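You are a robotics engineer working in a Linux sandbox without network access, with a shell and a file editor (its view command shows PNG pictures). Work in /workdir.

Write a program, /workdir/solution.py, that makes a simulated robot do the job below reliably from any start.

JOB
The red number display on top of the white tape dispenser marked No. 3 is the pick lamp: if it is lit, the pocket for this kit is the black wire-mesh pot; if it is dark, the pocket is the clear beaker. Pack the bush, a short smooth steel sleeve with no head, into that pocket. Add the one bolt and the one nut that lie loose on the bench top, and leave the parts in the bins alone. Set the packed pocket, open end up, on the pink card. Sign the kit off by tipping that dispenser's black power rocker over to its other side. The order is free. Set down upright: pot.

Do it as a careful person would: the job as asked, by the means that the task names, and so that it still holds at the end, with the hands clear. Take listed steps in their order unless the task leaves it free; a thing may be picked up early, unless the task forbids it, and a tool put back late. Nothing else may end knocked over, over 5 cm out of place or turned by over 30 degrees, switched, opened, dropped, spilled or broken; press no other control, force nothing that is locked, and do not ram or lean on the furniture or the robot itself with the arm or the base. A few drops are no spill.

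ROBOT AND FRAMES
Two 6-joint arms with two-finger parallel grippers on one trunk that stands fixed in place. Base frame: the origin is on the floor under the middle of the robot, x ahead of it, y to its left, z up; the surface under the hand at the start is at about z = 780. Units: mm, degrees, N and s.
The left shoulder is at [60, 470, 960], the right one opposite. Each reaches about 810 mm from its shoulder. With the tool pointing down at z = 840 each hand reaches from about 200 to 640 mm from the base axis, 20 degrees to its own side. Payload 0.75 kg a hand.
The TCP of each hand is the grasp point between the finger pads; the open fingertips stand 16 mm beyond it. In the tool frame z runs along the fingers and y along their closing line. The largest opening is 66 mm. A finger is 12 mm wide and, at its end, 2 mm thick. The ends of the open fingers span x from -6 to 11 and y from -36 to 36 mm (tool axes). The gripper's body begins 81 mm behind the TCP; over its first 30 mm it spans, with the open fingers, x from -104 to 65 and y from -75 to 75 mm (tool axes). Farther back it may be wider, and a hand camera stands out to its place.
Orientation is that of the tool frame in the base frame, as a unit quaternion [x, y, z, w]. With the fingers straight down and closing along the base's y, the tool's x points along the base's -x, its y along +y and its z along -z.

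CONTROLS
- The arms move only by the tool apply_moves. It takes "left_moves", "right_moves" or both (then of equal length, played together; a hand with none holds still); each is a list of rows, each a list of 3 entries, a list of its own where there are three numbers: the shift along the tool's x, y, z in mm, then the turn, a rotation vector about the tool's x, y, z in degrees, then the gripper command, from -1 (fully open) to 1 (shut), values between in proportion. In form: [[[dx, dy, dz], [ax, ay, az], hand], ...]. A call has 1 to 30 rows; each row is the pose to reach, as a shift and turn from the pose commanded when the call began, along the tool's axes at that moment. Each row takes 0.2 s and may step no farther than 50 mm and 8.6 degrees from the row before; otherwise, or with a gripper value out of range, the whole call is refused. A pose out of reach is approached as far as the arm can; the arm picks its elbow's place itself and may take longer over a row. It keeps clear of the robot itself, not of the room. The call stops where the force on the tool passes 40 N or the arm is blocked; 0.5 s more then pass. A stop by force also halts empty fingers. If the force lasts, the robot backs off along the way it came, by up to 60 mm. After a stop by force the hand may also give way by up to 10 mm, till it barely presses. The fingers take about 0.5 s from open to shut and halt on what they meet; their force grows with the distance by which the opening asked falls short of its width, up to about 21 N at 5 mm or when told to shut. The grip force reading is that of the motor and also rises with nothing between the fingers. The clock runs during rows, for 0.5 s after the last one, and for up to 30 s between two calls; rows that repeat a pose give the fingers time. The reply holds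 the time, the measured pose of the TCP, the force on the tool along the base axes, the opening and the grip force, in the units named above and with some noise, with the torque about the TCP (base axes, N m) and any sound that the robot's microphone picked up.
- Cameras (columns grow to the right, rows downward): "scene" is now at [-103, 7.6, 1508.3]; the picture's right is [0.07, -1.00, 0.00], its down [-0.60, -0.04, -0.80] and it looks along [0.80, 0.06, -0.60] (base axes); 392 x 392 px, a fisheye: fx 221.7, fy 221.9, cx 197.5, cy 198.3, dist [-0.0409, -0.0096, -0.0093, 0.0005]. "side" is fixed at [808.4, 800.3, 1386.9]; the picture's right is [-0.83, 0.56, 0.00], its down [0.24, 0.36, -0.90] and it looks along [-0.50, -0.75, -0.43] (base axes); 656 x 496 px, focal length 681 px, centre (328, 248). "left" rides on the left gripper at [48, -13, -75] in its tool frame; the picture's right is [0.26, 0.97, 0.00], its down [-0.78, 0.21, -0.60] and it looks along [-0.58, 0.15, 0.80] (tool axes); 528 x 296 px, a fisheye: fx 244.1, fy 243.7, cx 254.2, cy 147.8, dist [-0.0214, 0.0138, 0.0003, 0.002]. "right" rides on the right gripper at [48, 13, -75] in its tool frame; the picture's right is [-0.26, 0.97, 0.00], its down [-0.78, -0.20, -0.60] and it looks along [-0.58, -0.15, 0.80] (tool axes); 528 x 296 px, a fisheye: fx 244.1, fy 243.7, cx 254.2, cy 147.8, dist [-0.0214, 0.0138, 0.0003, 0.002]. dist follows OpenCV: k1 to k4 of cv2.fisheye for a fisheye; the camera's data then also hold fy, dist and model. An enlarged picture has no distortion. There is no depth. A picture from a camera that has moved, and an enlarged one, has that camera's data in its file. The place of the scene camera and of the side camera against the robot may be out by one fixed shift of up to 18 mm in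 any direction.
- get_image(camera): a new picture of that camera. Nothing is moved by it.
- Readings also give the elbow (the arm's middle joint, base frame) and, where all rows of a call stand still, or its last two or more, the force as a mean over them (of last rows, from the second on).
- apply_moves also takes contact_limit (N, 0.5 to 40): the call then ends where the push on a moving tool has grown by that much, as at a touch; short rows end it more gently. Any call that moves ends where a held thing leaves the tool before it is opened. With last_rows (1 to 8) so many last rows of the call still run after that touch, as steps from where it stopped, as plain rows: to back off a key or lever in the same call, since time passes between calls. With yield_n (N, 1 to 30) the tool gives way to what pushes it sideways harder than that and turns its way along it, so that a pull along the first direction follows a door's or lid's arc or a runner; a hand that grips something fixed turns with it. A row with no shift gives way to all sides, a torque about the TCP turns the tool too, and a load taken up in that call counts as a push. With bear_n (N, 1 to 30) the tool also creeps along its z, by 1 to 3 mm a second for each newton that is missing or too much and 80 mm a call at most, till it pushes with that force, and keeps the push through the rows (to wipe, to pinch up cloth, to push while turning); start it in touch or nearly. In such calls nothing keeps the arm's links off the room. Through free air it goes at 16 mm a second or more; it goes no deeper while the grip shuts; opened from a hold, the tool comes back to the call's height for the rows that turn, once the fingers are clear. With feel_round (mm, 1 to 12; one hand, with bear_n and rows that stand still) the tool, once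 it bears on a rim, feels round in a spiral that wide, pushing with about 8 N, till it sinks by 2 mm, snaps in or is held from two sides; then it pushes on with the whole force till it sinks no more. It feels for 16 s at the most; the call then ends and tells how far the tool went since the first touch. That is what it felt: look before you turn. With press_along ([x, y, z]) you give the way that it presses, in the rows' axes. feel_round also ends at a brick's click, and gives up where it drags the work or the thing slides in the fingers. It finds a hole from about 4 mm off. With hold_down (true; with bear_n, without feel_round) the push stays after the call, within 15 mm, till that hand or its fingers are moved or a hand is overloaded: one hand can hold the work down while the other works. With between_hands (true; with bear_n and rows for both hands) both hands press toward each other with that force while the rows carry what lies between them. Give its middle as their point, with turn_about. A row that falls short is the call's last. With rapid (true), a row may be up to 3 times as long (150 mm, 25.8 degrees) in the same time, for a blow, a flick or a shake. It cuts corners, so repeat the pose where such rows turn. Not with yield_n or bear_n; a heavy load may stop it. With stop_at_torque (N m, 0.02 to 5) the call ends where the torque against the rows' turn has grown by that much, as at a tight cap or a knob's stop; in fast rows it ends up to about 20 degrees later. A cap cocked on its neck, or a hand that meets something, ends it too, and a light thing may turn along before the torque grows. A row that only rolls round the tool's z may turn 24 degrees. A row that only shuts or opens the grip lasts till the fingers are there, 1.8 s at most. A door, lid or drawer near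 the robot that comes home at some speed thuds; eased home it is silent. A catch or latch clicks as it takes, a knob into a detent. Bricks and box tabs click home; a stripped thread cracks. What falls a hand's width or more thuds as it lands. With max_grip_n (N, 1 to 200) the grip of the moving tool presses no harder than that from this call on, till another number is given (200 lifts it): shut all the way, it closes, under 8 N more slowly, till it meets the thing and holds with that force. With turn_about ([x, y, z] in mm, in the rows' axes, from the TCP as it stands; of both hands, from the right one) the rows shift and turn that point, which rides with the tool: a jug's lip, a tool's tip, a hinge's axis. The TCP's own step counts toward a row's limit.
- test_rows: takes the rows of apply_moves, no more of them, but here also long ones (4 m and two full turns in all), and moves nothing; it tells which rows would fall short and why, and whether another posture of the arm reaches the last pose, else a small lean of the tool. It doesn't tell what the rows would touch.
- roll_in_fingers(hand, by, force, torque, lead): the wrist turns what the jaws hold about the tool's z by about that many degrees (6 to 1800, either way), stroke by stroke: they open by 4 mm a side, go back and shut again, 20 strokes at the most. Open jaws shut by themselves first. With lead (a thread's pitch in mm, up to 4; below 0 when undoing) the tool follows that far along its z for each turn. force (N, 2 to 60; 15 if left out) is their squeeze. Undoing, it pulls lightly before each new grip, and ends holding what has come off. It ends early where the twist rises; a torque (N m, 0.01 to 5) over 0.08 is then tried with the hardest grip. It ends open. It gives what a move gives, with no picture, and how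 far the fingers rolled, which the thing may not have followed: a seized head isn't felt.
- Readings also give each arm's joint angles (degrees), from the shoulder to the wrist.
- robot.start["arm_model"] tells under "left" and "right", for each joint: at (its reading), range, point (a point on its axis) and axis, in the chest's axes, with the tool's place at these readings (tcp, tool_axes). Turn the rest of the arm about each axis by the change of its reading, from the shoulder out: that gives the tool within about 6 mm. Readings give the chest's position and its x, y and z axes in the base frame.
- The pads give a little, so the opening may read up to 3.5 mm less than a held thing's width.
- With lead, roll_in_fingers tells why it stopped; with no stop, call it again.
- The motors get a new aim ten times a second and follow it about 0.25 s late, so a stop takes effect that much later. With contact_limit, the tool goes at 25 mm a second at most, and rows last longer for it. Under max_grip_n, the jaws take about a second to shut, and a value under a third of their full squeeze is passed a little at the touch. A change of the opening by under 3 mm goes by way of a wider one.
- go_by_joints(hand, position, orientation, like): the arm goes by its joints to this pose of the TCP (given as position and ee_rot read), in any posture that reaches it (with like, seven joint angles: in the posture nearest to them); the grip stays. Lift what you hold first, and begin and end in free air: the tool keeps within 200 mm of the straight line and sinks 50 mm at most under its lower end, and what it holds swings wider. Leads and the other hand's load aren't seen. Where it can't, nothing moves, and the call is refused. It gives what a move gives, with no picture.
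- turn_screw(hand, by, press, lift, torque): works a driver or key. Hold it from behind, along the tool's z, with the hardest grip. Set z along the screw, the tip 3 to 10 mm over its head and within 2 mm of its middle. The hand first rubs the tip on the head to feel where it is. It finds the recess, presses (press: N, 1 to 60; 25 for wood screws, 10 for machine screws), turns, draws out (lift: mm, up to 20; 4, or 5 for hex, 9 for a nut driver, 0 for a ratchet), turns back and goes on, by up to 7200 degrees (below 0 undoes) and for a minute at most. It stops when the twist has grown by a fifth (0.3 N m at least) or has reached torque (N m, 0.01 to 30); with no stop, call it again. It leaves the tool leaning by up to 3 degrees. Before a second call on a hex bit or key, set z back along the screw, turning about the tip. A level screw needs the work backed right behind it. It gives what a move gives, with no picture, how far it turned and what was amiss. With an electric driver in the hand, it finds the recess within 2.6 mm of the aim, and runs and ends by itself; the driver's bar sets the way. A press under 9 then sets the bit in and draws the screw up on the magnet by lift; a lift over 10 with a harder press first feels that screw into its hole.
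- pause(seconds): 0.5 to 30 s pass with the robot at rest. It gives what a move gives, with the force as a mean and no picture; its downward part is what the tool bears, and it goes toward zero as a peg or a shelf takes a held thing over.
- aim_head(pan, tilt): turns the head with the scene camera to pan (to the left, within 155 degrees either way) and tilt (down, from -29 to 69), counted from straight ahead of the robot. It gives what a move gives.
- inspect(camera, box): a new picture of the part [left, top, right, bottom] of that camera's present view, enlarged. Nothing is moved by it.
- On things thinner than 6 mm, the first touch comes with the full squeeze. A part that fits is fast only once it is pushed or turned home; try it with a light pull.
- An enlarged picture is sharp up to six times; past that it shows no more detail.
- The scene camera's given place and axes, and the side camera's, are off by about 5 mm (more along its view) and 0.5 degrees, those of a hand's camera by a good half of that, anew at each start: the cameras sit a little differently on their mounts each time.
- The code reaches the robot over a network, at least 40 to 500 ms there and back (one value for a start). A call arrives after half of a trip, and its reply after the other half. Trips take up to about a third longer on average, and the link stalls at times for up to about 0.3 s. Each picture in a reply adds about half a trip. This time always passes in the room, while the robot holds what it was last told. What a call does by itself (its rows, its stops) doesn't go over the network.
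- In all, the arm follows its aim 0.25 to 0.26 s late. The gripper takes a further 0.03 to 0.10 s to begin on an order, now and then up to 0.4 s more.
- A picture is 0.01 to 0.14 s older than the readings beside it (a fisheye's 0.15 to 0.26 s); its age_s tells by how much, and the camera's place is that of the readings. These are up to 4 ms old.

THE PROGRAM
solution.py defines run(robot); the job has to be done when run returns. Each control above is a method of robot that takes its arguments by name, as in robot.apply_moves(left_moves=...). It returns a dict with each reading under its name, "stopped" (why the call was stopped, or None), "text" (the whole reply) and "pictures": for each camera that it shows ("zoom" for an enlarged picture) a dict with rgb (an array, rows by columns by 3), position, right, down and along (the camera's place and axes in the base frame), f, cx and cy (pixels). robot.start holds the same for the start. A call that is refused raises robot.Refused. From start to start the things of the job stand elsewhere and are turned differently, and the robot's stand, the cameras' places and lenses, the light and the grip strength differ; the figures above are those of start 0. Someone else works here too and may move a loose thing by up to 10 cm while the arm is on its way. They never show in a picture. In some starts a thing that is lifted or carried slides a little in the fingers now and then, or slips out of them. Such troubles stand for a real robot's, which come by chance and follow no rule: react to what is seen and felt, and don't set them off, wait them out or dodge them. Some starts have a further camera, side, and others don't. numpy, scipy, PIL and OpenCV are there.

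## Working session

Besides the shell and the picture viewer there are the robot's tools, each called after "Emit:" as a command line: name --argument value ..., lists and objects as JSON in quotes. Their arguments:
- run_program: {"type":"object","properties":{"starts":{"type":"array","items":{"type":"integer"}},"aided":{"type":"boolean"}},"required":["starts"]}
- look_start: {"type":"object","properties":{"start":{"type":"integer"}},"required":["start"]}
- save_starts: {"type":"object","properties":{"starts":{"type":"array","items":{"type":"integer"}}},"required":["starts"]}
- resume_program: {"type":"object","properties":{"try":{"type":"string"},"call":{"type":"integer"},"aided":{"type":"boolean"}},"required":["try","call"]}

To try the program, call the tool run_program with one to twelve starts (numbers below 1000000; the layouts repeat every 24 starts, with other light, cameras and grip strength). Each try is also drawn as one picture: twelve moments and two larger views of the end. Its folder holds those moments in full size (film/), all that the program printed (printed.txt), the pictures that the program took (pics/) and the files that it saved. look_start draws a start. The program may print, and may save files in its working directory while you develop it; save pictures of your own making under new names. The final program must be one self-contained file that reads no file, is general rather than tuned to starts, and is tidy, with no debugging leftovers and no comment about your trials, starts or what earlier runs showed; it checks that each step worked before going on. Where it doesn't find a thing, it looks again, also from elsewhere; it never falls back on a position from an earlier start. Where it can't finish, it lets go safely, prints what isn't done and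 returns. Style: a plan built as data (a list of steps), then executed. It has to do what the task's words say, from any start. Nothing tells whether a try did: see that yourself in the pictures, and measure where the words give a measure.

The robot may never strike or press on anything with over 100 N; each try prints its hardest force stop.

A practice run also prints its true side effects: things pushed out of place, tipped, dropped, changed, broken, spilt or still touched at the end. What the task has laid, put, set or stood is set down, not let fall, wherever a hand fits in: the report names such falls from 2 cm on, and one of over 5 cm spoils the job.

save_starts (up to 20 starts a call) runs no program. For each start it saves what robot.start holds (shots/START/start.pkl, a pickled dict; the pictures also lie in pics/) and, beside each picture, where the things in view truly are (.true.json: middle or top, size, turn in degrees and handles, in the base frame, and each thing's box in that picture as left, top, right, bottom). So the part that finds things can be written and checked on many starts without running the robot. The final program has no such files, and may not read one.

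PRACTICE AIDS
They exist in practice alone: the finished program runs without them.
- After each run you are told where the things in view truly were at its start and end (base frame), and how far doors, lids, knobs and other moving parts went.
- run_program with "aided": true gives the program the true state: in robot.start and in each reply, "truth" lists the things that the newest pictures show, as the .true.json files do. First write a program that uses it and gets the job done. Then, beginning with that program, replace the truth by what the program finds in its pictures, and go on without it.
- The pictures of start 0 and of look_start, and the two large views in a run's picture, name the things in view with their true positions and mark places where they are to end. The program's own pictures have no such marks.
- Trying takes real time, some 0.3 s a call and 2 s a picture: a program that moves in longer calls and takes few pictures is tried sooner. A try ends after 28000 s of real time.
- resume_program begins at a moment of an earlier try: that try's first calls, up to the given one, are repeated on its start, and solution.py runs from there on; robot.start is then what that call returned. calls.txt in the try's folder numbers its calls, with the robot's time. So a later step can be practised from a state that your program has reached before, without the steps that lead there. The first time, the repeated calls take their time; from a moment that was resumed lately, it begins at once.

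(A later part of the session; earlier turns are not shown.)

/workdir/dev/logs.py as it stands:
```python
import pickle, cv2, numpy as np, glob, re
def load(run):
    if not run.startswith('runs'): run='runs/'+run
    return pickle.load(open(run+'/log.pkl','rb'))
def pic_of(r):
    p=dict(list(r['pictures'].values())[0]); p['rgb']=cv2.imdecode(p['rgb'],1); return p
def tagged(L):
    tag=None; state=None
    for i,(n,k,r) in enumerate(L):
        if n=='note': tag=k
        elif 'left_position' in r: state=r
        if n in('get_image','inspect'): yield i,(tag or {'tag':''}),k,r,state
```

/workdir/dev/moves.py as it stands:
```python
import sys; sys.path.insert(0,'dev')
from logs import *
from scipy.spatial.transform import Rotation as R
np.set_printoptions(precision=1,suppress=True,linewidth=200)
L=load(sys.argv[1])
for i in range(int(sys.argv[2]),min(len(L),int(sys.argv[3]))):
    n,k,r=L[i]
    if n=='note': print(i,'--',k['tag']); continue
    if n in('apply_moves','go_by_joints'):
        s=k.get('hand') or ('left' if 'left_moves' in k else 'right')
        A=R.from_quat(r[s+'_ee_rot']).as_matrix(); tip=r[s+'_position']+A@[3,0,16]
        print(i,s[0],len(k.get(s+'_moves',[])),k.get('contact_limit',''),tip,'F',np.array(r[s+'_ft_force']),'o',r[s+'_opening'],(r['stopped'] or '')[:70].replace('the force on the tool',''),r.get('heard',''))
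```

```bash
cd /workdir && cat src/60_job.py; cat dev/shim.py dev/beakerhook.py
```

```text
# ---------------------------------------------------------------------------- the job

class Job:
    """Carries out the steps of a plan and keeps track of what is done."""

    def __init__(self, robot):
        self.arms = {side: Arm(robot, side) for side in SIDES}
        self.eyes = Eyes(robot, self.arms)
        self.survey, self.attempts = None, 0
        self.lit_at_first, self.pocket = None, None
        self.held = {}                      # side: the part in that hand
        self.packed, self.steel = set(), 0.0
        self.tried = defaultdict(list)      # part: the grasps used on it
        self.searches = Counter()
        self.spotted = {}                   # what a hand camera found since the last survey
        self.mirages = []

    # Planning

    def planner(self):
        return Planner(self.arms, self.survey, self.pocket, self.tried)

    def look_over(self):
        for arm in self.arms.values():
            self.park(arm)
        known, self.spotted, self.attempts = self.spotted, {}, self.attempts + 1
        self.survey = self.eyes.survey(self.attempts - 1, known, self.mirages)
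        for kind in self.held.values():
            self.survey.things.pop(kind, None)
        if self.pocket is None:
            self.lit_at_first = self.survey.lit
            self.pocket = POT if self.survey.lit else BEAKER

    def make_plan(self):
        """The steps that are left to do, as far as they can be told from a new survey."""
        blind = [side for side in SIDES if side not in self.eyes.mount_errors]
        if blind:
            return [Step("calibrate", side, CAMERA, None) for side in blind]
        self.look_over()
        at_hand = {*self.survey.things, *self.held.values(), *self.packed}
        missing = [thing for thing in (self.pocket, CARD, *KINDS) if thing not in at_hand]
        for thing in missing:
            if self.searches[thing] < 3:
                self.searches[thing] += 1
                return self.planner().search(thing, bool(self.tried[thing]))
        if self.pocket in missing or CARD in missing:
            return []
        return self.planner().plan(self.held, not missing and self.survey.lit == self.lit_at_first)

    def execute(self, step):
        if step.action == "seek" and (step.thing in self.spotted or step.thing in self.packed):
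            return
        print(f"{step.side} hand: {step.action} the {step.thing.name}")
        for side, arm in self.arms.items():
            if side != step.side:
                self.park(arm)
        getattr(self, step.action)(self.arms[step.side], step.thing, step.how)

    def undone(self):
        """What the last survey shows to be left of the job."""
        if self.survey is None:
            return ["the whole job"]
        things = self.survey.things
        left = [f"packing the {kind.name}" for kind in KINDS if kind not in self.packed or kind in things]
        if not (self.pocket in things and CARD in things and on_card(things[self.pocket].xy, things[CARD])):
            left.append(f"setting the {self.pocket.name} on the card")
        return left + ["tipping the rocker"] * (self.survey.lit == self.lit_at_first)

    # Moving about

    def travel(self, arm, pose):
        """Goes above everything to the pose, turning the hand well clear of the bench's back."""
        if arm.pose[2] < TRAVEL - 10.0:
            arm.move(arm.chain.eased(at_height(arm.pose, TRAVEL)))
        ends = [arm.pose, arm.chain.eased(at_height(pose, max(pose[2], TRAVEL)))]
        corners = []
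        if self.survey and abs(pose[3] - arm.pose[3]) > 15.0:
            corners = [shifted(end, (min(0.0, self.survey.back - 170.0 - end[0]),)) for end in ends]
        arm.move(*corners, ends[1], pose)

    def park(self, arm):
        """Clears the head's view: the empty hand goes home, a part stays low over the bench."""
        if arm.opening < 3.0:
            self.held.pop(arm.side, None)
        if arm.side in self.held:
            aside = arm.pose[:2] - 170.0 * heading(arm.chain.azimuth(arm.pose))
            aside[0] = max(aside[0], self.survey.front + 70.0)
            if arm.side == "left":
                aside[1] = min(aside[1], self.survey.rocker[1] - 40.0)
            self.travel(arm, make_pose(aside, TRAVEL, arm.chain.azimuth(aside)))
        elif distance(arm.pose, arm.home) > 30.0 or arm.pose[2] < arm.home[2] - 40.0:
            self.travel(arm, arm.home)

    def still_holds(self, arm, kind):
        if not 0.55 * kind.grip < arm.opening < kind.grip + 9.5:
            raise Setback(f"the {kind.name} is not in the {arm.side} hand")

    # The steps

    def calibrate(self, arm, *_):
        arm.move(arm.home)
        arm.set_opening(0.0)
        if arm.opening > 3.0:
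            raise Setback(f"the {arm.side} hand does not shut")
        self.eyes.calibrate(arm)

    def seek(self, arm, thing, xy):
        self.travel(arm, search_pose(arm.chain, xy))
        things = self.eyes.things_from_hand(arm, xy, self.survey.things)
        if thing in things:
            self.spotted = {**self.survey.things, thing: things[thing]}

    def take(self, arm, kind, grasp):
        def aimed(found):
            turn = wrapped(found.yaw - grasp.found.yaw, min(kind.period, 180.0))
            if abs(turn) > 30.0:
                raise Setback(f"the {kind.name} has been turned")
            return shifted(grasp.pose, (*(found.xy - grasp.found.xy), 0.0, turn))

        def seen(near, reach, turn):
            found = self.eyes.part_from_hand(arm, kind, near, reach, turn)
            if found is None:
                self.mirages.append((kind, grasp.found.xy))
                raise Setback(f"the {kind.name} is not where it was seen")
            return found

        self.tried[kind].append(grasp)
        ground = BENCH + 0.12 * np.linalg.norm(grasp.pose[4:])
        arm.set_opening(grasp.opening)
        self.travel(arm, arm.chain.eased(look_pose(grasp.pose)))
        found = seen(grasp.found, 45.0, 180.0)
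        arm.move(look_pose(aimed(found), 30.0))
        found = seen(found, 20.0, 15.0)
        for attempt in range(4):
            if attempt:
                arm.move(look_pose(arm.pose, 20.0), step=10.0)
            arm.settle(look_pose(aimed(found), 16.5 + ground - BENCH))
            arm.move(at_height(aimed(found), ground + 9.0), step=4.0)
            if not arm.touch_down(ground):
                raise Setback(f"the {arm.side} hand did not meet the bench where it should")
            found = self.eyes.part_from_hand(arm, kind, found, 16.0, 15.0, arm.pose[2] - ground - 1.2) or found
            along, across = np.abs(heading([arm.pose[3], arm.pose[3] + 90.0]) @ (found.xy - arm.pose[:2]))
            if along < (5.0 if kind is BUSH else 3.0) and across < min(6.0, (grasp.opening - kind.grip) / 2 - 2.0):
                break
        self.held[arm.side] = kind
        arm.set_opening(0.0, rows=4)
        self.still_holds(arm, kind)
        self.packed.discard(kind)
        arm.move(look_pose(arm.pose, 22.0), step=6.0)
        self.still_holds(arm, kind)
        arm.move(arm.chain.eased(look_pose(aimed(found))))
        self.still_holds(arm, kind)

    def pack(self, arm, kind, place):
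        cup, rim = self.pocket, BENCH + self.pocket.height
        entry = entry_pose(arm.chain, cup, place)
        self.travel(arm, arm.chain.eased(at_height(entry, TRAVEL)))
        self.still_holds(arm, kind)
        entry[:2] = self.eyes.cup_from_hand(arm, cup, place, 45.0)
        self.packed.add(kind)       # from here it can only stay in the hand, go in, or show on the bench
        arm.settle(entry)
        entry[:2] = self.eyes.cup_from_hand(arm, cup, entry[:2], 20.0)
        if distance(entry, arm.pose) > 2.0:
            arm.settle(entry)
        self.still_holds(arm, kind)
        inside = shifted(at_height(entry, rim - (27.0 if kind is NUT else 32.0)), 0.25 * entry[4:])
        if not arm.lower(inside) and arm.pose[2] > rim - 15.0:
            raise Setback(f"the {kind.name} does not go into the {cup.name}")
        self.still_holds(arm, kind)
        arm.set_opening(arm.opening + 6.0)
        arm.move(at_height(inside, rim - 18.0), step=8.0)
        arm.set_opening(0.0)
        if arm.opening > 3.0:
            raise Setback(f"the {kind.name} has stayed in the hand")
        del self.held[arm.side]
        arm.move(entry, step=12.0)

    def check(self, arm, kind, place):
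        """Looks into the pocket: a part that has gone in adds to the steel on its floor."""
        yaw = arm.chain.azimuth(place) - np.copysign(90.0, arm.chain.azimuth(place))
        mouth = arm.pose[:2] if distance(arm.pose, place) < 45.0 else place
        self.travel(arm, arm.chain.eased(make_pose(mouth + 8.0 * heading(yaw), TRAVEL, yaw, -12.0 * heading(yaw))))
        mouth = self.eyes.cup_from_hand(arm, self.pocket, mouth, 45.0)
        before, self.steel = self.steel, self.eyes.steel_inside(arm, self.pocket, mouth)
        if self.steel > before + 60.0:
            self.packed.add(kind)
        elif kind in self.packed:
            raise Setback(f"the {kind.name} does not show in the {self.pocket.name}")

    def lay(self, arm, kind, xy):
        self.travel(arm, arm.chain.eased(make_pose(xy, BENCH + 35.0, arm.chain.azimuth(xy))))
        arm.touch_down(BENCH + 8.0)
        arm.set_opening(arm.opening + 12.0)
        self.packed.discard(kind)
        del self.held[arm.side]

    def carry(self, arm, cup, how):
        def pinch(xy, lift=0.0, hanging=False):
            return pinch_pose(arm.chain, cup, xy, how.hold, lift, hanging)

        start, *corners = how.corners
        arm.set_opening(PINCH_OPENING)
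        self.travel(arm, arm.chain.eased(pinch(start, PINCH_DEPTH + 47.0)))
        xy = self.eyes.cup_from_hand(arm, cup, start, 45.0)
        arm.settle(pinch(xy, PINCH_DEPTH + 12.0))
        xy = self.eyes.cup_from_hand(arm, cup, xy, 20.0)
        if not arm.lower(pinch(xy)):
            raise Setback(f"the fingers do not go over the {cup.name}'s rim")
        arm.set_opening(0.0)
        if not 0.9 < arm.opening < 8.0:
            arm.set_opening(PINCH_OPENING)
            raise Setback(f"the {cup.name} is not in the {arm.side} hand")
        bias, standing = xy - start, arm.pose[2]
        try:
            arm.settle(shifted(arm.pose, (0.0, 0.0, CARRY_LIFT)), within=2.5, step=6.0)
            for corner in corners:
                arm.move(pinch(corner + bias, CARRY_LIFT, True), step=14.0)
            if how.card:
                arm.touch_down(standing)
                way = self.eyes.way_to_card(cup, how.card)
                if 6.0 < np.linalg.norm(way) < 45.0:
                    arm.move(shifted(arm.pose, (0.0, 0.0, 18.0)), shifted(arm.pose, (*way, 18.0)), step=6.0)
        finally:
            self.set_down(arm, standing)
        self.park(arm)
        xy, card = self.eyes.stands_near(cup, corners[-1])
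        if how.card and not on_card(xy, card):
            raise Setback(f"the {cup.name} is not on the middle of the card")

    def set_down(self, arm, height):
        """Stands the cup that the hand holds, if it still does, on what is under it."""
        try:
            if arm.opening > 0.9:
                arm.touch_down(height)
        finally:
            if arm.opening > 0.9:
                arm.set_opening(PINCH_OPENING)
            arm.move(shifted(arm.pose, (0.0, 0.0, PINCH_DEPTH + 12.0)), step=10.0)

    def tip(self, arm, switch, xy):
        """Presses the rocker's raised end with the shut fingers, the hand camera above them."""
        retries = min(len(self.tried[switch]), 2)
        self.tried[switch].append(xy)
        raised = (switch.half + 0.8 * retries) * (-1.0 if self.lit_at_first else 1.0)
        azimuth = arm.chain.azimuth(xy)
        stance = arm.chain.eased(make_pose(xy, switch.top + 10.0, azimuth + np.copysign(160.0, azimuth),
                                           (30.0, -0.6 * LENS_ASIDE[arm.side])), 25)

        def poised(rocker, back, short, lift):
            pose = np.r_[rocker + (-short, raised, lift), stance[3:]]
            return shifted(pose, -tool_axes(pose) @ (-FINGER_HALF, 0.0, back))

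        def seen(near, back, short, reach):
            for share in (1.0, 1.8, 0.3):
                arm.settle(poised(near, back, share * short, 15.0), step=14.0)
                rocker, score = self.eyes.rocker_from_hand(arm, near, reach, np.arange(0.82, 1.19, 0.02))
                if score > 0.45:
                    return rocker
            raise Setback("the rocker is not where it was seen")

        rocker = np.r_[xy, switch.top]
        arm.set_opening(0.0)
        self.travel(arm, at_height(poised(rocker, 150.0, 0.0, 0.0), switch.top + 120.0))
        try:
            for back, short, reach in ((90.0, 32.0, 45.0), (35.0, 16.0, 16.0), (0.0, 22.0, 10.0)):
                rocker = seen(rocker, back, short, reach)
            arm.settle(poised(rocker, 0.0, 8.0, 12.0), step=6.0)
            closer, score = self.eyes.rocker_from_hand(arm, rocker, 5.0, [1.0])
            arm.settle(poised(closer if score > 0.25 else rocker, 0.0, 2.0, 11.0), within=1.2, step=6.0)
            for force in (4.0, 4.0, 5.0 + retries):
                arm.bear_down(force)
                if "click" in arm.heard:
                    break
        finally:
            arm.move(shifted(arm.pose, (0.0, 0.0, 15.0)), look_pose(arm.pose, 100.0), step=14.0)

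    def let_go(self, arm):
        """Lays down what the hand still holds and takes the hand away."""
        if arm.side in self.held:
            self.execute(self.planner().laying(arm.side, self.held[arm.side]))
        self.park(arm)


def run(robot):
    job = Job(robot)
    for _ in range(24):
        try:
            steps = job.make_plan()
            if not steps:
                break
            for step in steps:
                job.execute(step)
        except (Setback, robot.Refused) as setback:
            print(f"setback: {setback}")
    for arm in job.arms.values():
        try:
            job.let_go(arm)
        except (Setback, robot.Refused) as setback:
            print(f"setback: {setback}")
    print("not done: " + ", ".join(job.undone()) if job.undone() else "the kit is packed and signed off")


# ---- development shim: logs every call
import pickle as _pk, builtins as _bi, functools as _ft
_LOG=[]
class _Logged:
    def __init__(s,robot): s._r=robot; s.Refused=robot.Refused; s.start=robot.start; s._add('start',{},robot.start)
    def _add(s,name,k,r):
        r=dict(r); r['pictures']={c:{**p,'rgb':cv2.imencode('.png',p['rgb'])[1]} for c,p in r.get('pictures',{}).items() if name in('start','get_image','inspect')}
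        _LOG.append((name,k,r))
    def __getattr__(s,name):
        def call(**k):
            r=getattr(s._r,name)(**k); s._add(name,k,r); return r
        return call
def note(tag,**k): _LOG.append(('note',{'tag':tag,**k},{}))
_TXT=[]
def _plain(v):
    if isinstance(v,Arm): return v.side
    if hasattr(v,'name'): return v.name
    if isinstance(v,Picture): return 'pic'
    if isinstance(v,dict): return {_plain(a):_plain(b) for a,b in v.items()}
    if isinstance(v,(tuple,list)): return [_plain(x) for x in v]
    if isinstance(v,np.ndarray): return np.round(v,1).tolist()
    if isinstance(v,(float,np.floating)): return round(float(v),2)
    return v
def print(*a):
    t=' '.join(map(str,a)); _TXT.append(f'[{len(_LOG)}] {t}'); _LOG.append(('print',{'text':t},{}))
    if 'hand:' not in t: _bi.print(f'[{len(_LOG)}]',t)
def _wrap(f,name,tag):
    def g(*a,**k):
        if tag:
            arm=next((x for x in a if isinstance(x,Arm)),None)
            note(name,args=_plain(a[1:]),**({'pose':arm.pose,'opening':arm.opening} if arm else {}))
        r=f(*a,**k); _TXT.append(f"   [{len(_LOG)}] {name} {_plain(r[:5] if isinstance(r,Survey) else r)}"); _LOG.append(('result',{'name':name,'value':_plain(r)},{})); return r
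    return g
for _n in 'calibrate survey things_from_hand part_from_hand cup_from_hand steel_inside rocker_from_hand way_to_card stands_near'.split():
    setattr(Eyes,_n,_wrap(getattr(Eyes,_n),_n,True))
for _n in 'mount_error mouth_seen rocker_seen foot_seen'.split(): globals()[_n]=_wrap(globals()[_n],_n,False)
_run=run
def run(robot):
    try: _run(_Logged(robot))
    finally: _pk.dump(_LOG,open('log.pkl','wb')); open('trace.txt','w').write('\n'.join(_TXT)+'\n')

_lo=Job.look_over
def _look_over(self):
    _lo(self); self.pocket=BEAKER
Job.look_over=_look_over
```

```bash
cd /workdir && cat dev/t30.py dev/lib.py dev/showlog.py dev/lint.py; ls runs | tail -12; cat runs/024_start74/trace.txt | cut -c1-260 | head -120
```

```text
import sys,copy; sys.path.insert(0,'dev')
from logs import *
exec(''.join(open(f).read() for f in sorted(glob.glob('src/[0-9]*.py'))))
cv2.setNumThreads(1)
for run in sys.argv[1].split(','):
    L=load(run); n=0
    for i,(nm,k,r) in enumerate(L):
        if nm=='result' and k['name']=='survey':
            n+=1
            if n>int(sys.argv[2]): break
            pic=joined([Picture(pic_of(L[j][2])) for j in range(i-5,i)])
            mid,half=np.mean(Eyes.SPOTS,0),np.ptp(Eyes.SPOTS,axis=0)/2+108
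            pot=cup_seen(pic,POT,mid,half)
            pic.hide(prism(POT.radius+3,16,BENCH,BENCH+POT.height)+np.r_[pot.xy,0])
            (v,foot),(_,rim)=(ring_scores(pic,g,mid,half,1.,(1.,)) for g in(BEAKER.foot,BEAKER.rim))
            rim=cv2.dilate(rim,np.ones((3,3))); footd=cv2.dilate(foot,np.ones((9,9)))
            out=[]
            sc=np.sqrt(rim*np.maximum(footd,.15))
            for _ in range(2):
                f=v.peak(sc); j=np.unravel_index(sc.argmax(),sc.shape); out.append(f'{f.xy} s{f.score:.2f} rim{rim[j]:.2f} foot{footd[j]:.2f}')
                sc[np.linalg.norm(v.places-f.xy,axis=-1)<25]=0
            print(run,i,*out,sep=' | ')
import numpy as np, cv2, pickle
from scipy.spatial.transform import Rotation as Rot
DOWN=np.diag([-1.,1,-1])
def project(pic,P):
    P=np.asarray(P,float); d=P-pic['position']
    x,y,z=d@pic['right'],d@pic['down'],d@pic['along']
    if pic.get('model')=='fisheye':
        r=np.hypot(x,y); t=np.arctan2(r,z); k=pic['dist']; t2=t*t
        td=t*(1+t2*(k[0]+t2*(k[1]+t2*(k[2]+t2*k[3]))))
        s=td/np.maximum(r,1e-9)
        return np.stack([pic['cx']+pic['f']*x*s,pic['cy']+pic['fy']*y*s],-1)
    return np.stack([pic['cx']+pic['f']*x/z,pic['cy']+pic['f']*y/z],-1)
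def ray(pic,uv):
    uv=np.asarray(uv,float)
    x=(uv[...,0]-pic['cx'])/pic['f']; y=(uv[...,1]-pic['cy'])/pic.get('fy',pic['f'])
    if pic.get('model')=='fisheye':
        td=np.hypot(x,y); t=td.copy(); k=pic['dist']
        for _ in range(12):
            t2=t*t; t=td/(1+t2*(k[0]+t2*(k[1]+t2*(k[2]+t2*k[3]))))
        s=np.sin(t)/np.maximum(td,1e-9); x,y,z=x*s,y*s,np.cos(t)
    else: z=np.ones_like(x)
    d=x[...,None]*pic['right']+y[...,None]*pic['down']+z[...,None]*pic['along']
    return d/np.linalg.norm(d,axis=-1,keepdims=True)
def on_plane(pic,uv,z):
    d=ray(pic,uv); return pic['position']+d*((z-pic['position'][2])/d[...,2])[...,None]
def orient(yaw=0,tilt=0,tdir=0):
    a=np.radians(tdir)
    return Rot.from_rotvec(np.radians(tilt)*np.array([np.sin(a),-np.cos(a),0])).as_matrix()@Rot.from_euler('z',yaw,degrees=True).as_matrix()@DOWN
def quat(R): return Rot.from_matrix(R).as_quat().tolist()
def zoom_box(pic,P,half):
    u,v=project(pic,P); return [int(u-half),int(v-half),int(u+half),int(v+half)]
def truth_of(r):
    return {t['name']:t for t in r['truth']}
def rect(t,z=None):
    a=np.radians(t['yaw']); u=np.array([np.cos(a),np.sin(a),0]); v=np.array([-np.sin(a),np.cos(a),0])
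    c=np.array(t['centre'],float)
    if z is not None: c[2]=z
    return np.array([c+i*u*t['size'][0]/2+j*v*t['size'][1]/2 for i,j in((1,1),(1,-1),(-1,-1),(-1,1))])
def circ(c,r,z,n=48):
    a=np.linspace(0,2*np.pi,n,endpoint=False)
    return np.stack([c[0]+r*np.cos(a),c[1]+r*np.sin(a),0*a+z],1)
def draw(im,pic,P,col=(0,0,255),closed=True,s=1):
    P=np.asarray(P,float); Q=np.vstack([P,P[:1]]) if closed else P
    Q=np.vstack([np.linspace(a,b,6) for a,b in zip(Q[:-1],Q[1:])])
    uv=project(pic,Q)
    cv2.polylines(im,[np.round(((uv+0.5)*s-0.5)*16).astype(np.int32)],False,col,1,cv2.LINE_AA,4)
def draw_truth(im,pic,T,s=1):
    for n in('steel spacer','bolt','nut','index card'):
        if n in T: draw(im,pic,rect(T[n]),s=s)
    if 'pen pot' in T:
        for z in T['pen pot']['foot_top_z']: draw(im,pic,circ(T['pen pot']['centre'],40,z),s=s)
class Kin:
    def __init__(s,start,side):
        m=start['arm_model'][side]; k=[0,1,3,4,5,6]; s.k=k
        C=np.array(start['chest axes']).T; c=np.array(start['chest position'])
        s.at=np.array(m['at'])[k]; s.range=np.array(m['range'])[k]
        s.point=np.array(m['point'])[k]@C.T+c; a=np.array(m['axis'])[k]@C.T; s.axis=a/np.linalg.norm(a,axis=1,keepdims=True)
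        s.tcp=C@m['tcp']+c; s.R=C@Rot.from_matrix(np.array(m['tool_axes']).T).as_matrix()
    def fk(s,q,jac=False):
        R=np.eye(3); t=np.zeros(3); ax=[];pt=[]
        for a,p,d in zip(s.axis,s.point,np.radians(q-s.at)):
            ax.append(R@a); pt.append(R@p+t)
            Q=cv2.Rodrigues(a*d)[0]; t=t+R@(p-Q@p); R=R@Q
        p=R@s.tcp+t
        if not jac: return p,R@s.R
        ax=np.array(ax); return p,R@s.R,np.vstack([np.cross(ax,p-np.array(pt)).T*np.pi/180,ax.T])
    def ik(s,p,R,q):
        q=np.array(q,float)
        for _ in range(30):
            p0,R0,J=s.fk(q,True); e=np.r_[p-p0,Rot.from_matrix(R@R0.T).as_rotvec(degrees=True)]
            if np.abs(e).max()<1e-3: break
            q+=np.clip(np.linalg.solve(J,e),-15,15)
        return q
import sys,re; sys.path.insert(0,'dev')
from logs import *; from mont import mont
ims=[];lb=[]
for run in sys.argv[1].split(','):
  for i,t,k,r,s in tagged(load(run)):
    name=f"{i} {t['tag']} {k['camera'][0]}"
    if re.search(sys.argv[2],name): ims.append(pic_of(r)['rgb'][...,::-1]); lb.append(name)
cv2.imwrite(sys.argv[5] if len(sys.argv)>5 else 'view/a.png',mont(ims,int(sys.argv[3]),float(sys.argv[4]),lb))
import ast,re,collections
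s=open('/workdir/solution.py').read(); t=ast.parse(s)
loads=collections.Counter()
for n in ast.walk(t):
    if isinstance(n,ast.Name) and isinstance(n.ctx,ast.Load): loads[n.id]+=1
    if isinstance(n,ast.Attribute) and isinstance(n.ctx,ast.Load): loads[n.attr]+=1
    if isinstance(n,ast.Constant) and isinstance(n.value,str): loads[n.value]+=1
for n in ast.walk(t):
    names=[]
    if isinstance(n,(ast.FunctionDef,ast.ClassDef)): names=[n.name]
    if isinstance(n,ast.Name) and isinstance(n.ctx,ast.Store): names=[n.id]
    if isinstance(n,ast.Attribute) and isinstance(n.ctx,ast.Store): names=[n.attr]
    if isinstance(n,(ast.Import,ast.ImportFrom)): names=[a.asname or a.name for a in n.names]
    for x in names:
        if not loads[x] and not x.startswith('_') and x!='run': print('unused',x,n.lineno)
    if isinstance(n,ast.FunctionDef):
        used={m.id for m in ast.walk(n) if isinstance(m,ast.Name) and isinstance(m.ctx,ast.Load)}
        for a in n.args.args:
            if a.arg not in used and a.arg not in('self','_'): print('unused arg',n.name,a.arg)
        for m in ast.walk(n):
            if isinstance(m,ast.Name) and isinstance(m.ctx,ast.Store) and m.id not in used and m.id!='_': print('unused local',n.name,m.id)
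L=s.split('\n')
print('long',[(i+1,len(l)) for i,l in enumerate(L) if len(l)>120], 'trail',[i+1 for i,l in enumerate(L) if l!=l.rstrip()])
print([ (i+1,l.strip()[:90]) for i,l in enumerate(L) if '#' in l and '----' not in l])
022_start69
022_start70
022_start71
022_start73
022_start74
023_start75
023_start76
023_start77
023_start78
023_start79
024_start71
024_start74
[1] right hand: calibrate the camera
   [6] mount_error [0.6, -3.2, -0.0]
   [7] calibrate None
[8] left hand: calibrate the camera
   [13] mount_error [-3.0, 3.6, -0.0]
   [14] calibrate None
   [25] survey [242.0, 647.0, [667.0, 216.0], True, {'card': [[454.0, -44.0], 96.0, 1.0], 'pot': [[473.0, -239.0], 0.0, 0.39], 'beaker': [[453.0, -524.0], 0.0, 0.39], 'nut': [[383.3, -375.0], 10.81, 0.6], 'bolt': [[349.3, -285.0], -107.59, 0.52], 'bush': [[406
[26] right hand: take the nut
   [31] part_from_hand [[344.0, -358.3], 34.59, 0.37]
   [35] part_from_hand None
[36] setback: the nut is not where it was seen
   [49] survey [244.0, 648.0, [668.0, 217.0], True, {'card': [[454.0, -44.0], 96.0, 1.0], 'pot': [[474.0, -238.0], 0.0, 0.39], 'beaker': [[453.0, -523.0], 0.0, 0.39], 'bolt': [[350.0, -283.7], -107.59, 0.53], 'bush': [[407.0, -459.7], -21.25, 0.39]}]
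[50] right hand: check the nut
   [54] mouth_seen [[445.0, -502.2], 0.0, 0.41]
   [55] cup_from_hand [445.0, -502.2]
   [58] steel_inside 145.92
   [70] survey [240.0, 644.0, [664.0, 215.0], True, {'card': [[452.0, -46.0], 96.0, 1.0], 'pot': [[472.0, -240.0], 0.0, 0.39], 'beaker': [[452.0, -525.0], 0.0, 0.39], 'bolt': [[348.3, -285.0], -107.59, 0.54], 'bush': [[405.7, -461.7], -22.5, 0.42]}]
[71] right hand: take the bolt
   [76] part_from_hand [[342.0, -264.0], -286.21, 0.46]
   [80] part_from_hand [[339.0, -262.0], -287.59, 0.41]
   [88] part_from_hand [[335.7, -270.6], -286.21, 0.32]
   [97] part_from_hand [[338.7, -260.9], -287.59, 0.35]
   [106] part_from_hand [[337.0, -264.6], -288.97, 0.32]
[110] right hand: pack the bolt
   [115] mouth_seen [[445.6, -505.0], 0.0, 0.45]
   [116] cup_from_hand [445.6, -505.0]
   [121] mouth_seen [[440.8, -502.6], 0.0, 0.37]
   [122] cup_from_hand [440.8, -502.6]
[132] right hand: check the bolt
   [137] mouth_seen [[443.1, -503.5], 0.0, 0.33]
   [138] cup_from_hand [443.1, -503.5]
   [141] steel_inside 547.84
[142] right hand: take the bush
   [147] part_from_hand [[401.7, -440.0], -20.0, 0.56]
   [151] part_from_hand [[399.7, -438.3], -20.0, 0.53]
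   [159] part_from_hand [[398.7, -437.3], -20.0, 0.3]
[163] right hand: pack the bush
   [168] mouth_seen [[443.2, -505.8], 0.0, 0.4]
   [169] cup_from_hand [443.2, -505.8]
   [173] mouth_seen [[440.8, -504.2], 0.0, 0.3]
   [174] cup_from_hand [440.8, -504.2]
[184] right hand: check the bush
   [189] mouth_seen [[443.6, -503.3], 0.0, 0.34]
   [190] cup_from_hand [443.6, -503.3]
   [193] steel_inside 608.64
[194] right hand: carry the beaker
   [199] mouth_seen [[441.6, -506.6], 0.0, 0.27]
   [200] cup_from_hand [441.6, -506.6]
   [205] mouth_seen [[440.0, -505.0], 0.0, 0.27]
   [206] cup_from_hand [440.0, -505.0]
   [220] foot_seen [[461.0, -60.0], 0.0, 0.02]
   [221] way_to_card [-0.0, 0.0]
[231] setback: the beaker does not stand where it was set down
   [242] survey [242.0, 646.0, [666.0, 216.0], True, {'card': [[454.0, -44.0], 96.0, 0.93], 'pot': [[473.0, -239.0], 0.0, 0.4]}]
[243] right hand: seek the beaker
   [247] things_from_hand {'card': [[449.0, -23.0], 96.0, 0.85], 'pot': [[473.0, -239.0], 0.0, 0.4]}
[248] right hand: seek the beaker
   [252] things_from_hand {'card': [[454.0, -44.0], 96.0, 0.93], 'pot': [[465.6, -219.1], 0.0, 0.37]}
[253] left hand: seek the beaker
   [258] things_from_hand {'card': [[454.0, -44.0], 96.0, 0.93], 'pot': [[473.0, -239.0], 0.0, 0.4]}
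[259] left hand: seek the beaker
   [263] things_from_hand {'card': [[445.0, -32.0], 96.0, 0.93], 'pot': [[473.0, -239.0], 0.0, 0.4]}
[264] left hand: seek the beaker
   [268] things_from_hand {'card': [[462.0, -32.0], 88.0, 0.41], 'pot': [[473.0, -239.0], 0.0, 0.4]}
[269] left hand: seek the beaker
   [273] things_from_hand {'card': [[454.0, -44.0], 96.0, 0.93], 'pot': [[473.0, -239.0], 0.0, 0.4]}
[274] left hand: seek the beaker
   [278] things_from_hand {'card': [[454.0, -44.0], 96.0, 0.93], 'pot': [[473.0, -239.0], 0.0, 0.4]}
[279] left hand: seek the beaker
   [283] things_from_hand {'card': [[454.0, -44.0], 96.0, 0.93], 'pot': [[473.0, -239.0], 0.0, 0.4]}
[284] left hand: seek the beaker
   [288] things_from_hand {'card': [[454.0, -44.0], 96.0, 0.93], 'pot': [[473.0, -239.0], 0.0, 0.4]}
[289] left hand: seek the beaker
   [293] things_from_hand {'card': [[454.0, -44.0], 96.0, 0.93], 'pot': [[473.0, -239.0], 0.0, 0.4]}
[294] left hand: seek the beaker
   [298] things_from_hand {'card': [[454.0, -44.0], 96.0, 0.93], 'pot': [[473.0, -239.0], 0.0, 0.4]}
[299] right hand: seek the beaker
   [304] things_from_hand {'card': [[454.0, -44.0], 96.0, 0.93], 'pot': [[473.0, -239.0], 0.0, 0.4]}
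[305] right hand: seek the beaker
   [309] things_from_hand {'card': [[454.0, -44.0], 96.0, 0.93], 'pot': [[466.0, -217.0], 0.0, 0.39]}
[310] right hand: seek the beaker
   [314] things_from_hand {'card': [[454.0, -44.0], 96.0, 0.93], 'pot': [[464.0, -216.0], 0.0, 0.49], 'beaker': [[474.0, -209.0], 0.0, 0.26]}
   [326] survey [244.0, 648.0, [668.0, 217.0], True, {'card': [[454.0, -44.0], 96.0, 0.92], 'pot': [[474.0, -238.0], 0.0, 0.39], 'beaker': [[474.0, -209.0], 0.0, 0.26]}]
[327] not done: setting the beaker on the card, tipping the rocker
```

```bash
cd /workdir && cat dev/logs.py && python3 dev/showlog.py 024_start74 'way_to_card|stands_near|^(5[0-9]|13[0-9]|14[01]|18[0-9]|19[0-3]) ' 4 0.6 && cat runs/024_start71/trace.txt | cut -c1-300 | head -70
```

```text
import pickle, cv2, numpy as np, glob, re
def load(run):
    if not run.startswith('runs'): run='runs/'+run
    return pickle.load(open(run+'/log.pkl','rb'))
def pic_of(r):
    p=dict(list(r['pictures'].values())[0]); p['rgb']=cv2.imdecode(p['rgb'],1); return p
def tagged(L):
    tag=None; state=None
    for i,(n,k,r) in enumerate(L):
        if n=='note': tag=k
        elif 'left_position' in r: state=r
        if n in('get_image','inspect'): yield i,(tag or {'tag':''}),k,r,state
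[1] right hand: calibrate the camera
   [6] mount_error [-0.8, -0.2, -0.0]
   [7] calibrate None
[8] left hand: calibrate the camera
   [13] mount_error [3.2, 2.0, -0.0]
   [14] calibrate None
   [25] survey [250.0, 641.0, [661.0, 282.0], True, {'card': [[364.0, 44.0], 92.0, 1.03], 'pot': [[414.0, -140.0], 0.0, 0.38], 'beaker': [[458.0, -344.0], 0.0, 0.32], 'nut': [[302.7, -227.7], 6.49, 0.63], 'bolt': [[423.0, -20.7], -93.79, 0.6], 'bush': [[355.0, -275.0], -58.75, 0.45]}]
[26] right hand: take the nut
   [31] part_from_hand [[283.4, -227.7], 2.16, 0.73]
   [35] part_from_hand [[284.7, -230.4], 2.16, 0.66]
   [43] part_from_hand [[285.7, -231.4], 2.16, 0.68]
[47] right hand: pack the nut
   [52] mouth_seen [[442.0, -346.4], 0.0, 0.4]
   [53] cup_from_hand [442.0, -346.4]
   [57] mouth_seen [[441.2, -347.2], 0.0, 0.29]
   [58] cup_from_hand [441.2, -347.2]
[67] right hand: check the nut
   [72] mouth_seen [[443.0, -345.0], 0.0, 0.47]
   [73] cup_from_hand [443.0, -345.0]
   [76] steel_inside 472.32
[77] right hand: take the bush
   [83] part_from_hand [[336.0, -275.0], -65.0, 0.73]
   [87] part_from_hand [[337.3, -277.3], -65.0, 0.72]
   [95] part_from_hand [[338.3, -278.3], -65.0, 0.71]
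[99] right hand: pack the bush
   [104] mouth_seen [[442.0, -345.6], 0.0, 0.36]
   [105] cup_from_hand [442.0, -345.6]
   [109] mouth_seen [[441.2, -347.2], 0.0, 0.28]
   [110] cup_from_hand [441.2, -347.2]
[120] right hand: check the bush
   [125] mouth_seen [[441.0, -342.6], 0.0, 0.44]
   [126] cup_from_hand [441.0, -342.6]
   [129] steel_inside 565.76
[130] right hand: take the bolt
   [136] part_from_hand [[404.7, -23.0], -93.79, 0.51]
   [140] part_from_hand [[406.7, -25.0], -93.79, 0.4]
   [148] part_from_hand [[402.7, -31.3], -95.17, 0.47]
   [157] part_from_hand [[405.7, -27.0], -95.17, 0.4]
[159] setback: the bolt is not in the right hand
   [172] survey [252.0, 645.0, [665.0, 284.0], True, {'card': [[366.0, 46.0], 92.0, 1.02], 'pot': [[372.0, -89.0], 0.0, 0.38], 'beaker': [[459.0, -340.0], 0.0, 0.27], 'bolt': [[429.0, -18.7], -89.66, 0.58]}]
[173] right hand: carry the beaker
   [178] mouth_seen [[439.8, -344.8], 0.0, 0.39]
   [179] cup_from_hand [439.8, -344.8]
   [183] mouth_seen [[439.8, -347.2], 0.0, 0.31]
   [184] cup_from_hand [439.8, -347.2]
   [198] foot_seen [[374.0, 53.0], 0.0, 0.05]
   [199] way_to_card [-8.0, -7.0]
[212] setback: the beaker does not stand where it was set down
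   [223] survey [248.0, 639.0, [659.0, 280.0], True, {'card': [[362.0, 38.0], 88.0, 0.98], 'pot': [[369.0, -67.0], 0.0, 0.37], 'beaker': [[303.0, -63.0], 0.0, 0.27], 'bolt': [[424.7, -20.7], -91.72, 0.34]}]
[224] left hand: carry the beaker
   [229] mouth_seen [[347.8, 39.4], 0.0, 0.3]
[230] setback: the beaker is not where it was seen
   [242] survey [250.0, 641.0, [661.0, 282.0], True, {'card': [[364.0, 40.0], 88.0, 0.98], 'pot': [[372.0, -65.0], 0.0, 0.37], 'beaker': [[308.0, -53.0], 0.0, 0.27]}]
[243] right hand: check the bolt
   [247] mouth_seen [[357.6, -69.0], 0.0, 0.35]
[248] setback: the beaker is not where it was seen
   [260] survey [252.0, 645.0, [665.0, 284.0], True, {'card': [[366.0, 40.0], 88.0, 0.98], 'pot': [[374.0, -64.0], 0.0, 0.37], 'beaker': [[312.0, -49.0], 0.0, 0.28], 'nut': [[351.0, 38.0], 0.0, 0.33]}]
[261] right hand: check the bolt
   [265] mouth_seen [[358.4, -68.2], 0.0, 0.32]
[266] setback: the beaker is not where it was seen
   [278] survey [248.0, 639.0, [659.0, 280.0], True, {'card': [[362.0, 38.0], 88.0, 0.98], 'pot': [[378.0, -67.0], 0.0, 0.37], 'beaker': [[304.0, -65.0], 0.0, 0.27]}]
[279] right hand: check the bolt
   [283] mouth_seen [[356.0, -74.6], 0.0, 0.33]
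[284] setback: the beaker is not where it was seen
   [296] survey [250.0, 642.0, [662.0, 282.0], True, {'card': [[364.0, 38.0], 88.0, 0.98], 'pot': [[379.0, -67.0], 0.0, 0.37], 'beaker': [[308.0, -53.0], 0.0, 0.27], 'nut': [[349.0, 36.0], 8.65, 0.33]}]
[297] right hand: take the nut
   [303] part_from_hand None
[304] setback: the nut is not where it was seen
   [318] survey [252.0, 645.0, [665.0, 284.0], True, {'card': [[366.0, 40.0], 88.0, 0.98], 'pot': [[374.0, -64.0], 0.0, 0.37], 'beaker': [[311.0, -49.0], 0.0, 0.28]}]
[319] left hand: carry the beaker
```

View /workdir/view/a.png

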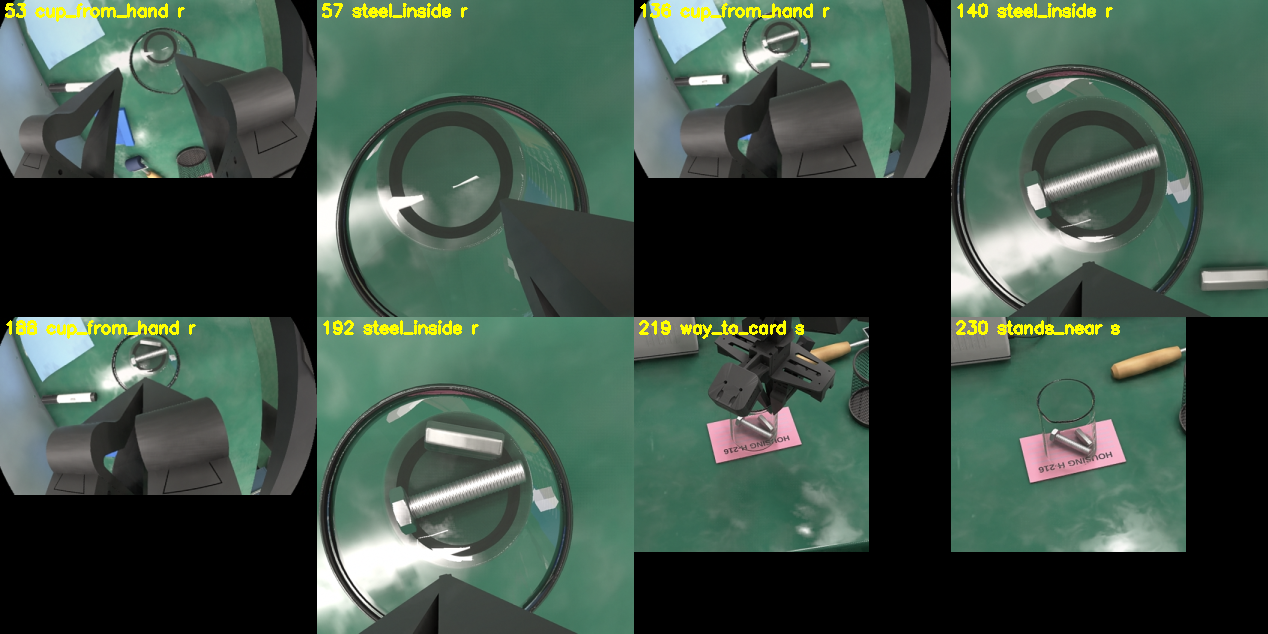

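```bash
cd /workdir && ls runs/024_start71 runs/024_start71/film; python3 dev/moves.py 024_start71 128 212 | cut -c1-200 | head -90
```

```text
runs/024_start71:
calls.txt
film
film.png
log.pkl
pics
printed.txt
solution.py
trace.txt

runs/024_start71/film:
00_0s.png
01_40s.png
02_94s.png
03_145s.png
04_223s.png
05_304s.png
06_414s.png
07_496s.png
08_549s.png
09_627s.png
10_734s.png
11_817s.png
131 r 3  [ 442.3 -354.5  922.8] F [-1.4 -0.6 -0.7] o 34.2  
132 r 30  [403.3 -50.  924.4] F [-12.2 -18.5  -3.6] o 34.2  
133 r 8  [397.9 -17.2 893. ] F [ -7.9 -10.4   1.3] o 34.2  
134 -- part_from_hand
137 r 6  [397.6 -23.3 809.3] F [-1.8 -2.4  4.8] o 34.2  
138 -- part_from_hand
141 r 4  [402.7 -23.8 800.8] F [-12.9 -18.2   2.6] o 34.2  
142 r 5  [408.3 -20.  798.9] F [-6.9 -8.3  7.1] o 34.2  
143 r 8  [409.6 -18.8 795. ] F [-4.8 -4.9  8.4] o 34.2  
144 r 8  [409.9 -18.4 794.5] F [-0.6 -0.8  8.9] o 34.2  
145 r 3  [408.5 -20.  793.8] F [1.4 2.9 1.3] o 34.2  
146 -- part_from_hand
149 r 5  [403.3 -20.8 814.9] F [12.5 18.5 -5.2] o 34.2  
150 r 5  [398.4 -31.2 797.3] F [13.4 22.1 -6. ] o 34.2  
151 r 4  [403.2 -31.  794.2] F [-13.6 -16.7   5.1] o 34.2  
152 r 8  [405.6 -27.7 787. ] F [-4.7 -8.3  9.3] o 34.2  
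153 r 8  [405.8 -27.5 787. ] F [-5.3 -7.2  8.4] o 34.2  
154 r 3  [405.4 -28.6 787.2] F [ -9.3 -14.7  -0.7] o 34.2  
155 -- part_from_hand
158 r 6  [406.1 -26.8 792.1] F [-10.6 -15.5   1.9] o 0.0  
160 r 8  [404.1 -28.8 925.4] F [ 2.3  3.6 -7.7] o 0.0  
161 r 25  [ 301.3 -470.3 1132.1] F [  1.    0.9 -10.4] o 0.0  
162 -- survey
174 r 3  [ 300.7 -471.5 1135. ] F [ 4.7 -0.5  2. ] o 26.0  
175 r 27  [ 425.8 -344.8  922.1] F [ 3.7 -0.3  7.2] o 26.0  
176 -- cup_from_hand
180 r 7  [ 406.8 -356.8  888.8] F [16.5  5.7 -1. ] o 26.0  
181 -- cup_from_hand
185 r 6  [ 407.7 -358.   877. ] F [1.9 1.8 6.7] o 26.0  
186 r 6  [ 407.6 -358.2  863.6] F [3.  0.6 6.7] o 26.0  
187 r 6  [ 407.6 -356.8  849.5] F [1.1 0.3 6.4] o 26.0  
188 r 3  [ 407.6 -356.8  849.3] F [-1.8 -0.9  7. ] o 2.9  
189 r 8  [ 407.8 -356.6  885.3] F [ -0.1  -0.3 -11.5] o 3.0  
190 r 23  [ 254.7 -110.4  884.3] F [-2.3 -5.3  1. ] o 3.0  
191 r 12  [325.1   3.5 885.7] F [-11.9 -21.3  -3. ] o 3.0  
192 r 8  [326.8   6.5 867.1] F [2.2 4.9 5. ] o 3.0  
193 r 8  [328.    7.8 853.1] F [ 6.9  9.8 12.2] o 3.0  
194 r 8  [327.9   7.3 853. ] F [ 4.9  9.3 10.7] o 2.8  
195 r 3  [327.1   6.1 853.1] F [2.4 4.6 0.4] o 2.8  
196 -- way_to_card
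200 r 7  [320.5  -2.6 869.2] F [13.6 23.9 -2.8] o 2.8  
201 r 8  [321.6   0.6 860.1] F [ 7.  12.   1.6] o 2.8  
202 r 8  [323.3   4.1 852.9] F [ 7.3 12.4 15.7] o 3.0  
203 r 8  [323.1   3.7 852.7] F [ 1.4  3.8 11.9] o 2.9  
204 r 3  [321.8   2.5 852.7] F [-0.3 -1.3 -3. ] o 2.9  
205 r 3  [322.2   2.4 852.9] F [ 2.   3.2 -0.4] o 25.7  
206 r 6  [321.8   2.4 890.4] F [-0.1 -0.6 -9.3] o 25.7  
207 r 4  [321.8   2.4 924.1] F [-1.1 -0.7 -9.1] o 25.7  
208 r 30  [ 302.2 -435.9 1122.8] F [ 1.8  0.8 -9.1] o 25.7  
209 r 6  [ 301.7 -469.3 1136. ] F [-8.   1.7 -7.9] o 25.7  
210 -- stands_near
```

```bash
cd /workdir && python3 dev/showlog.py 024_start71 '^(13[0-9]|14[0-9]|15[0-9]|17[5-9]|18[0-9]|19[0-9]|21[01]) ' 4 0.6
```

```text
(no output)
```

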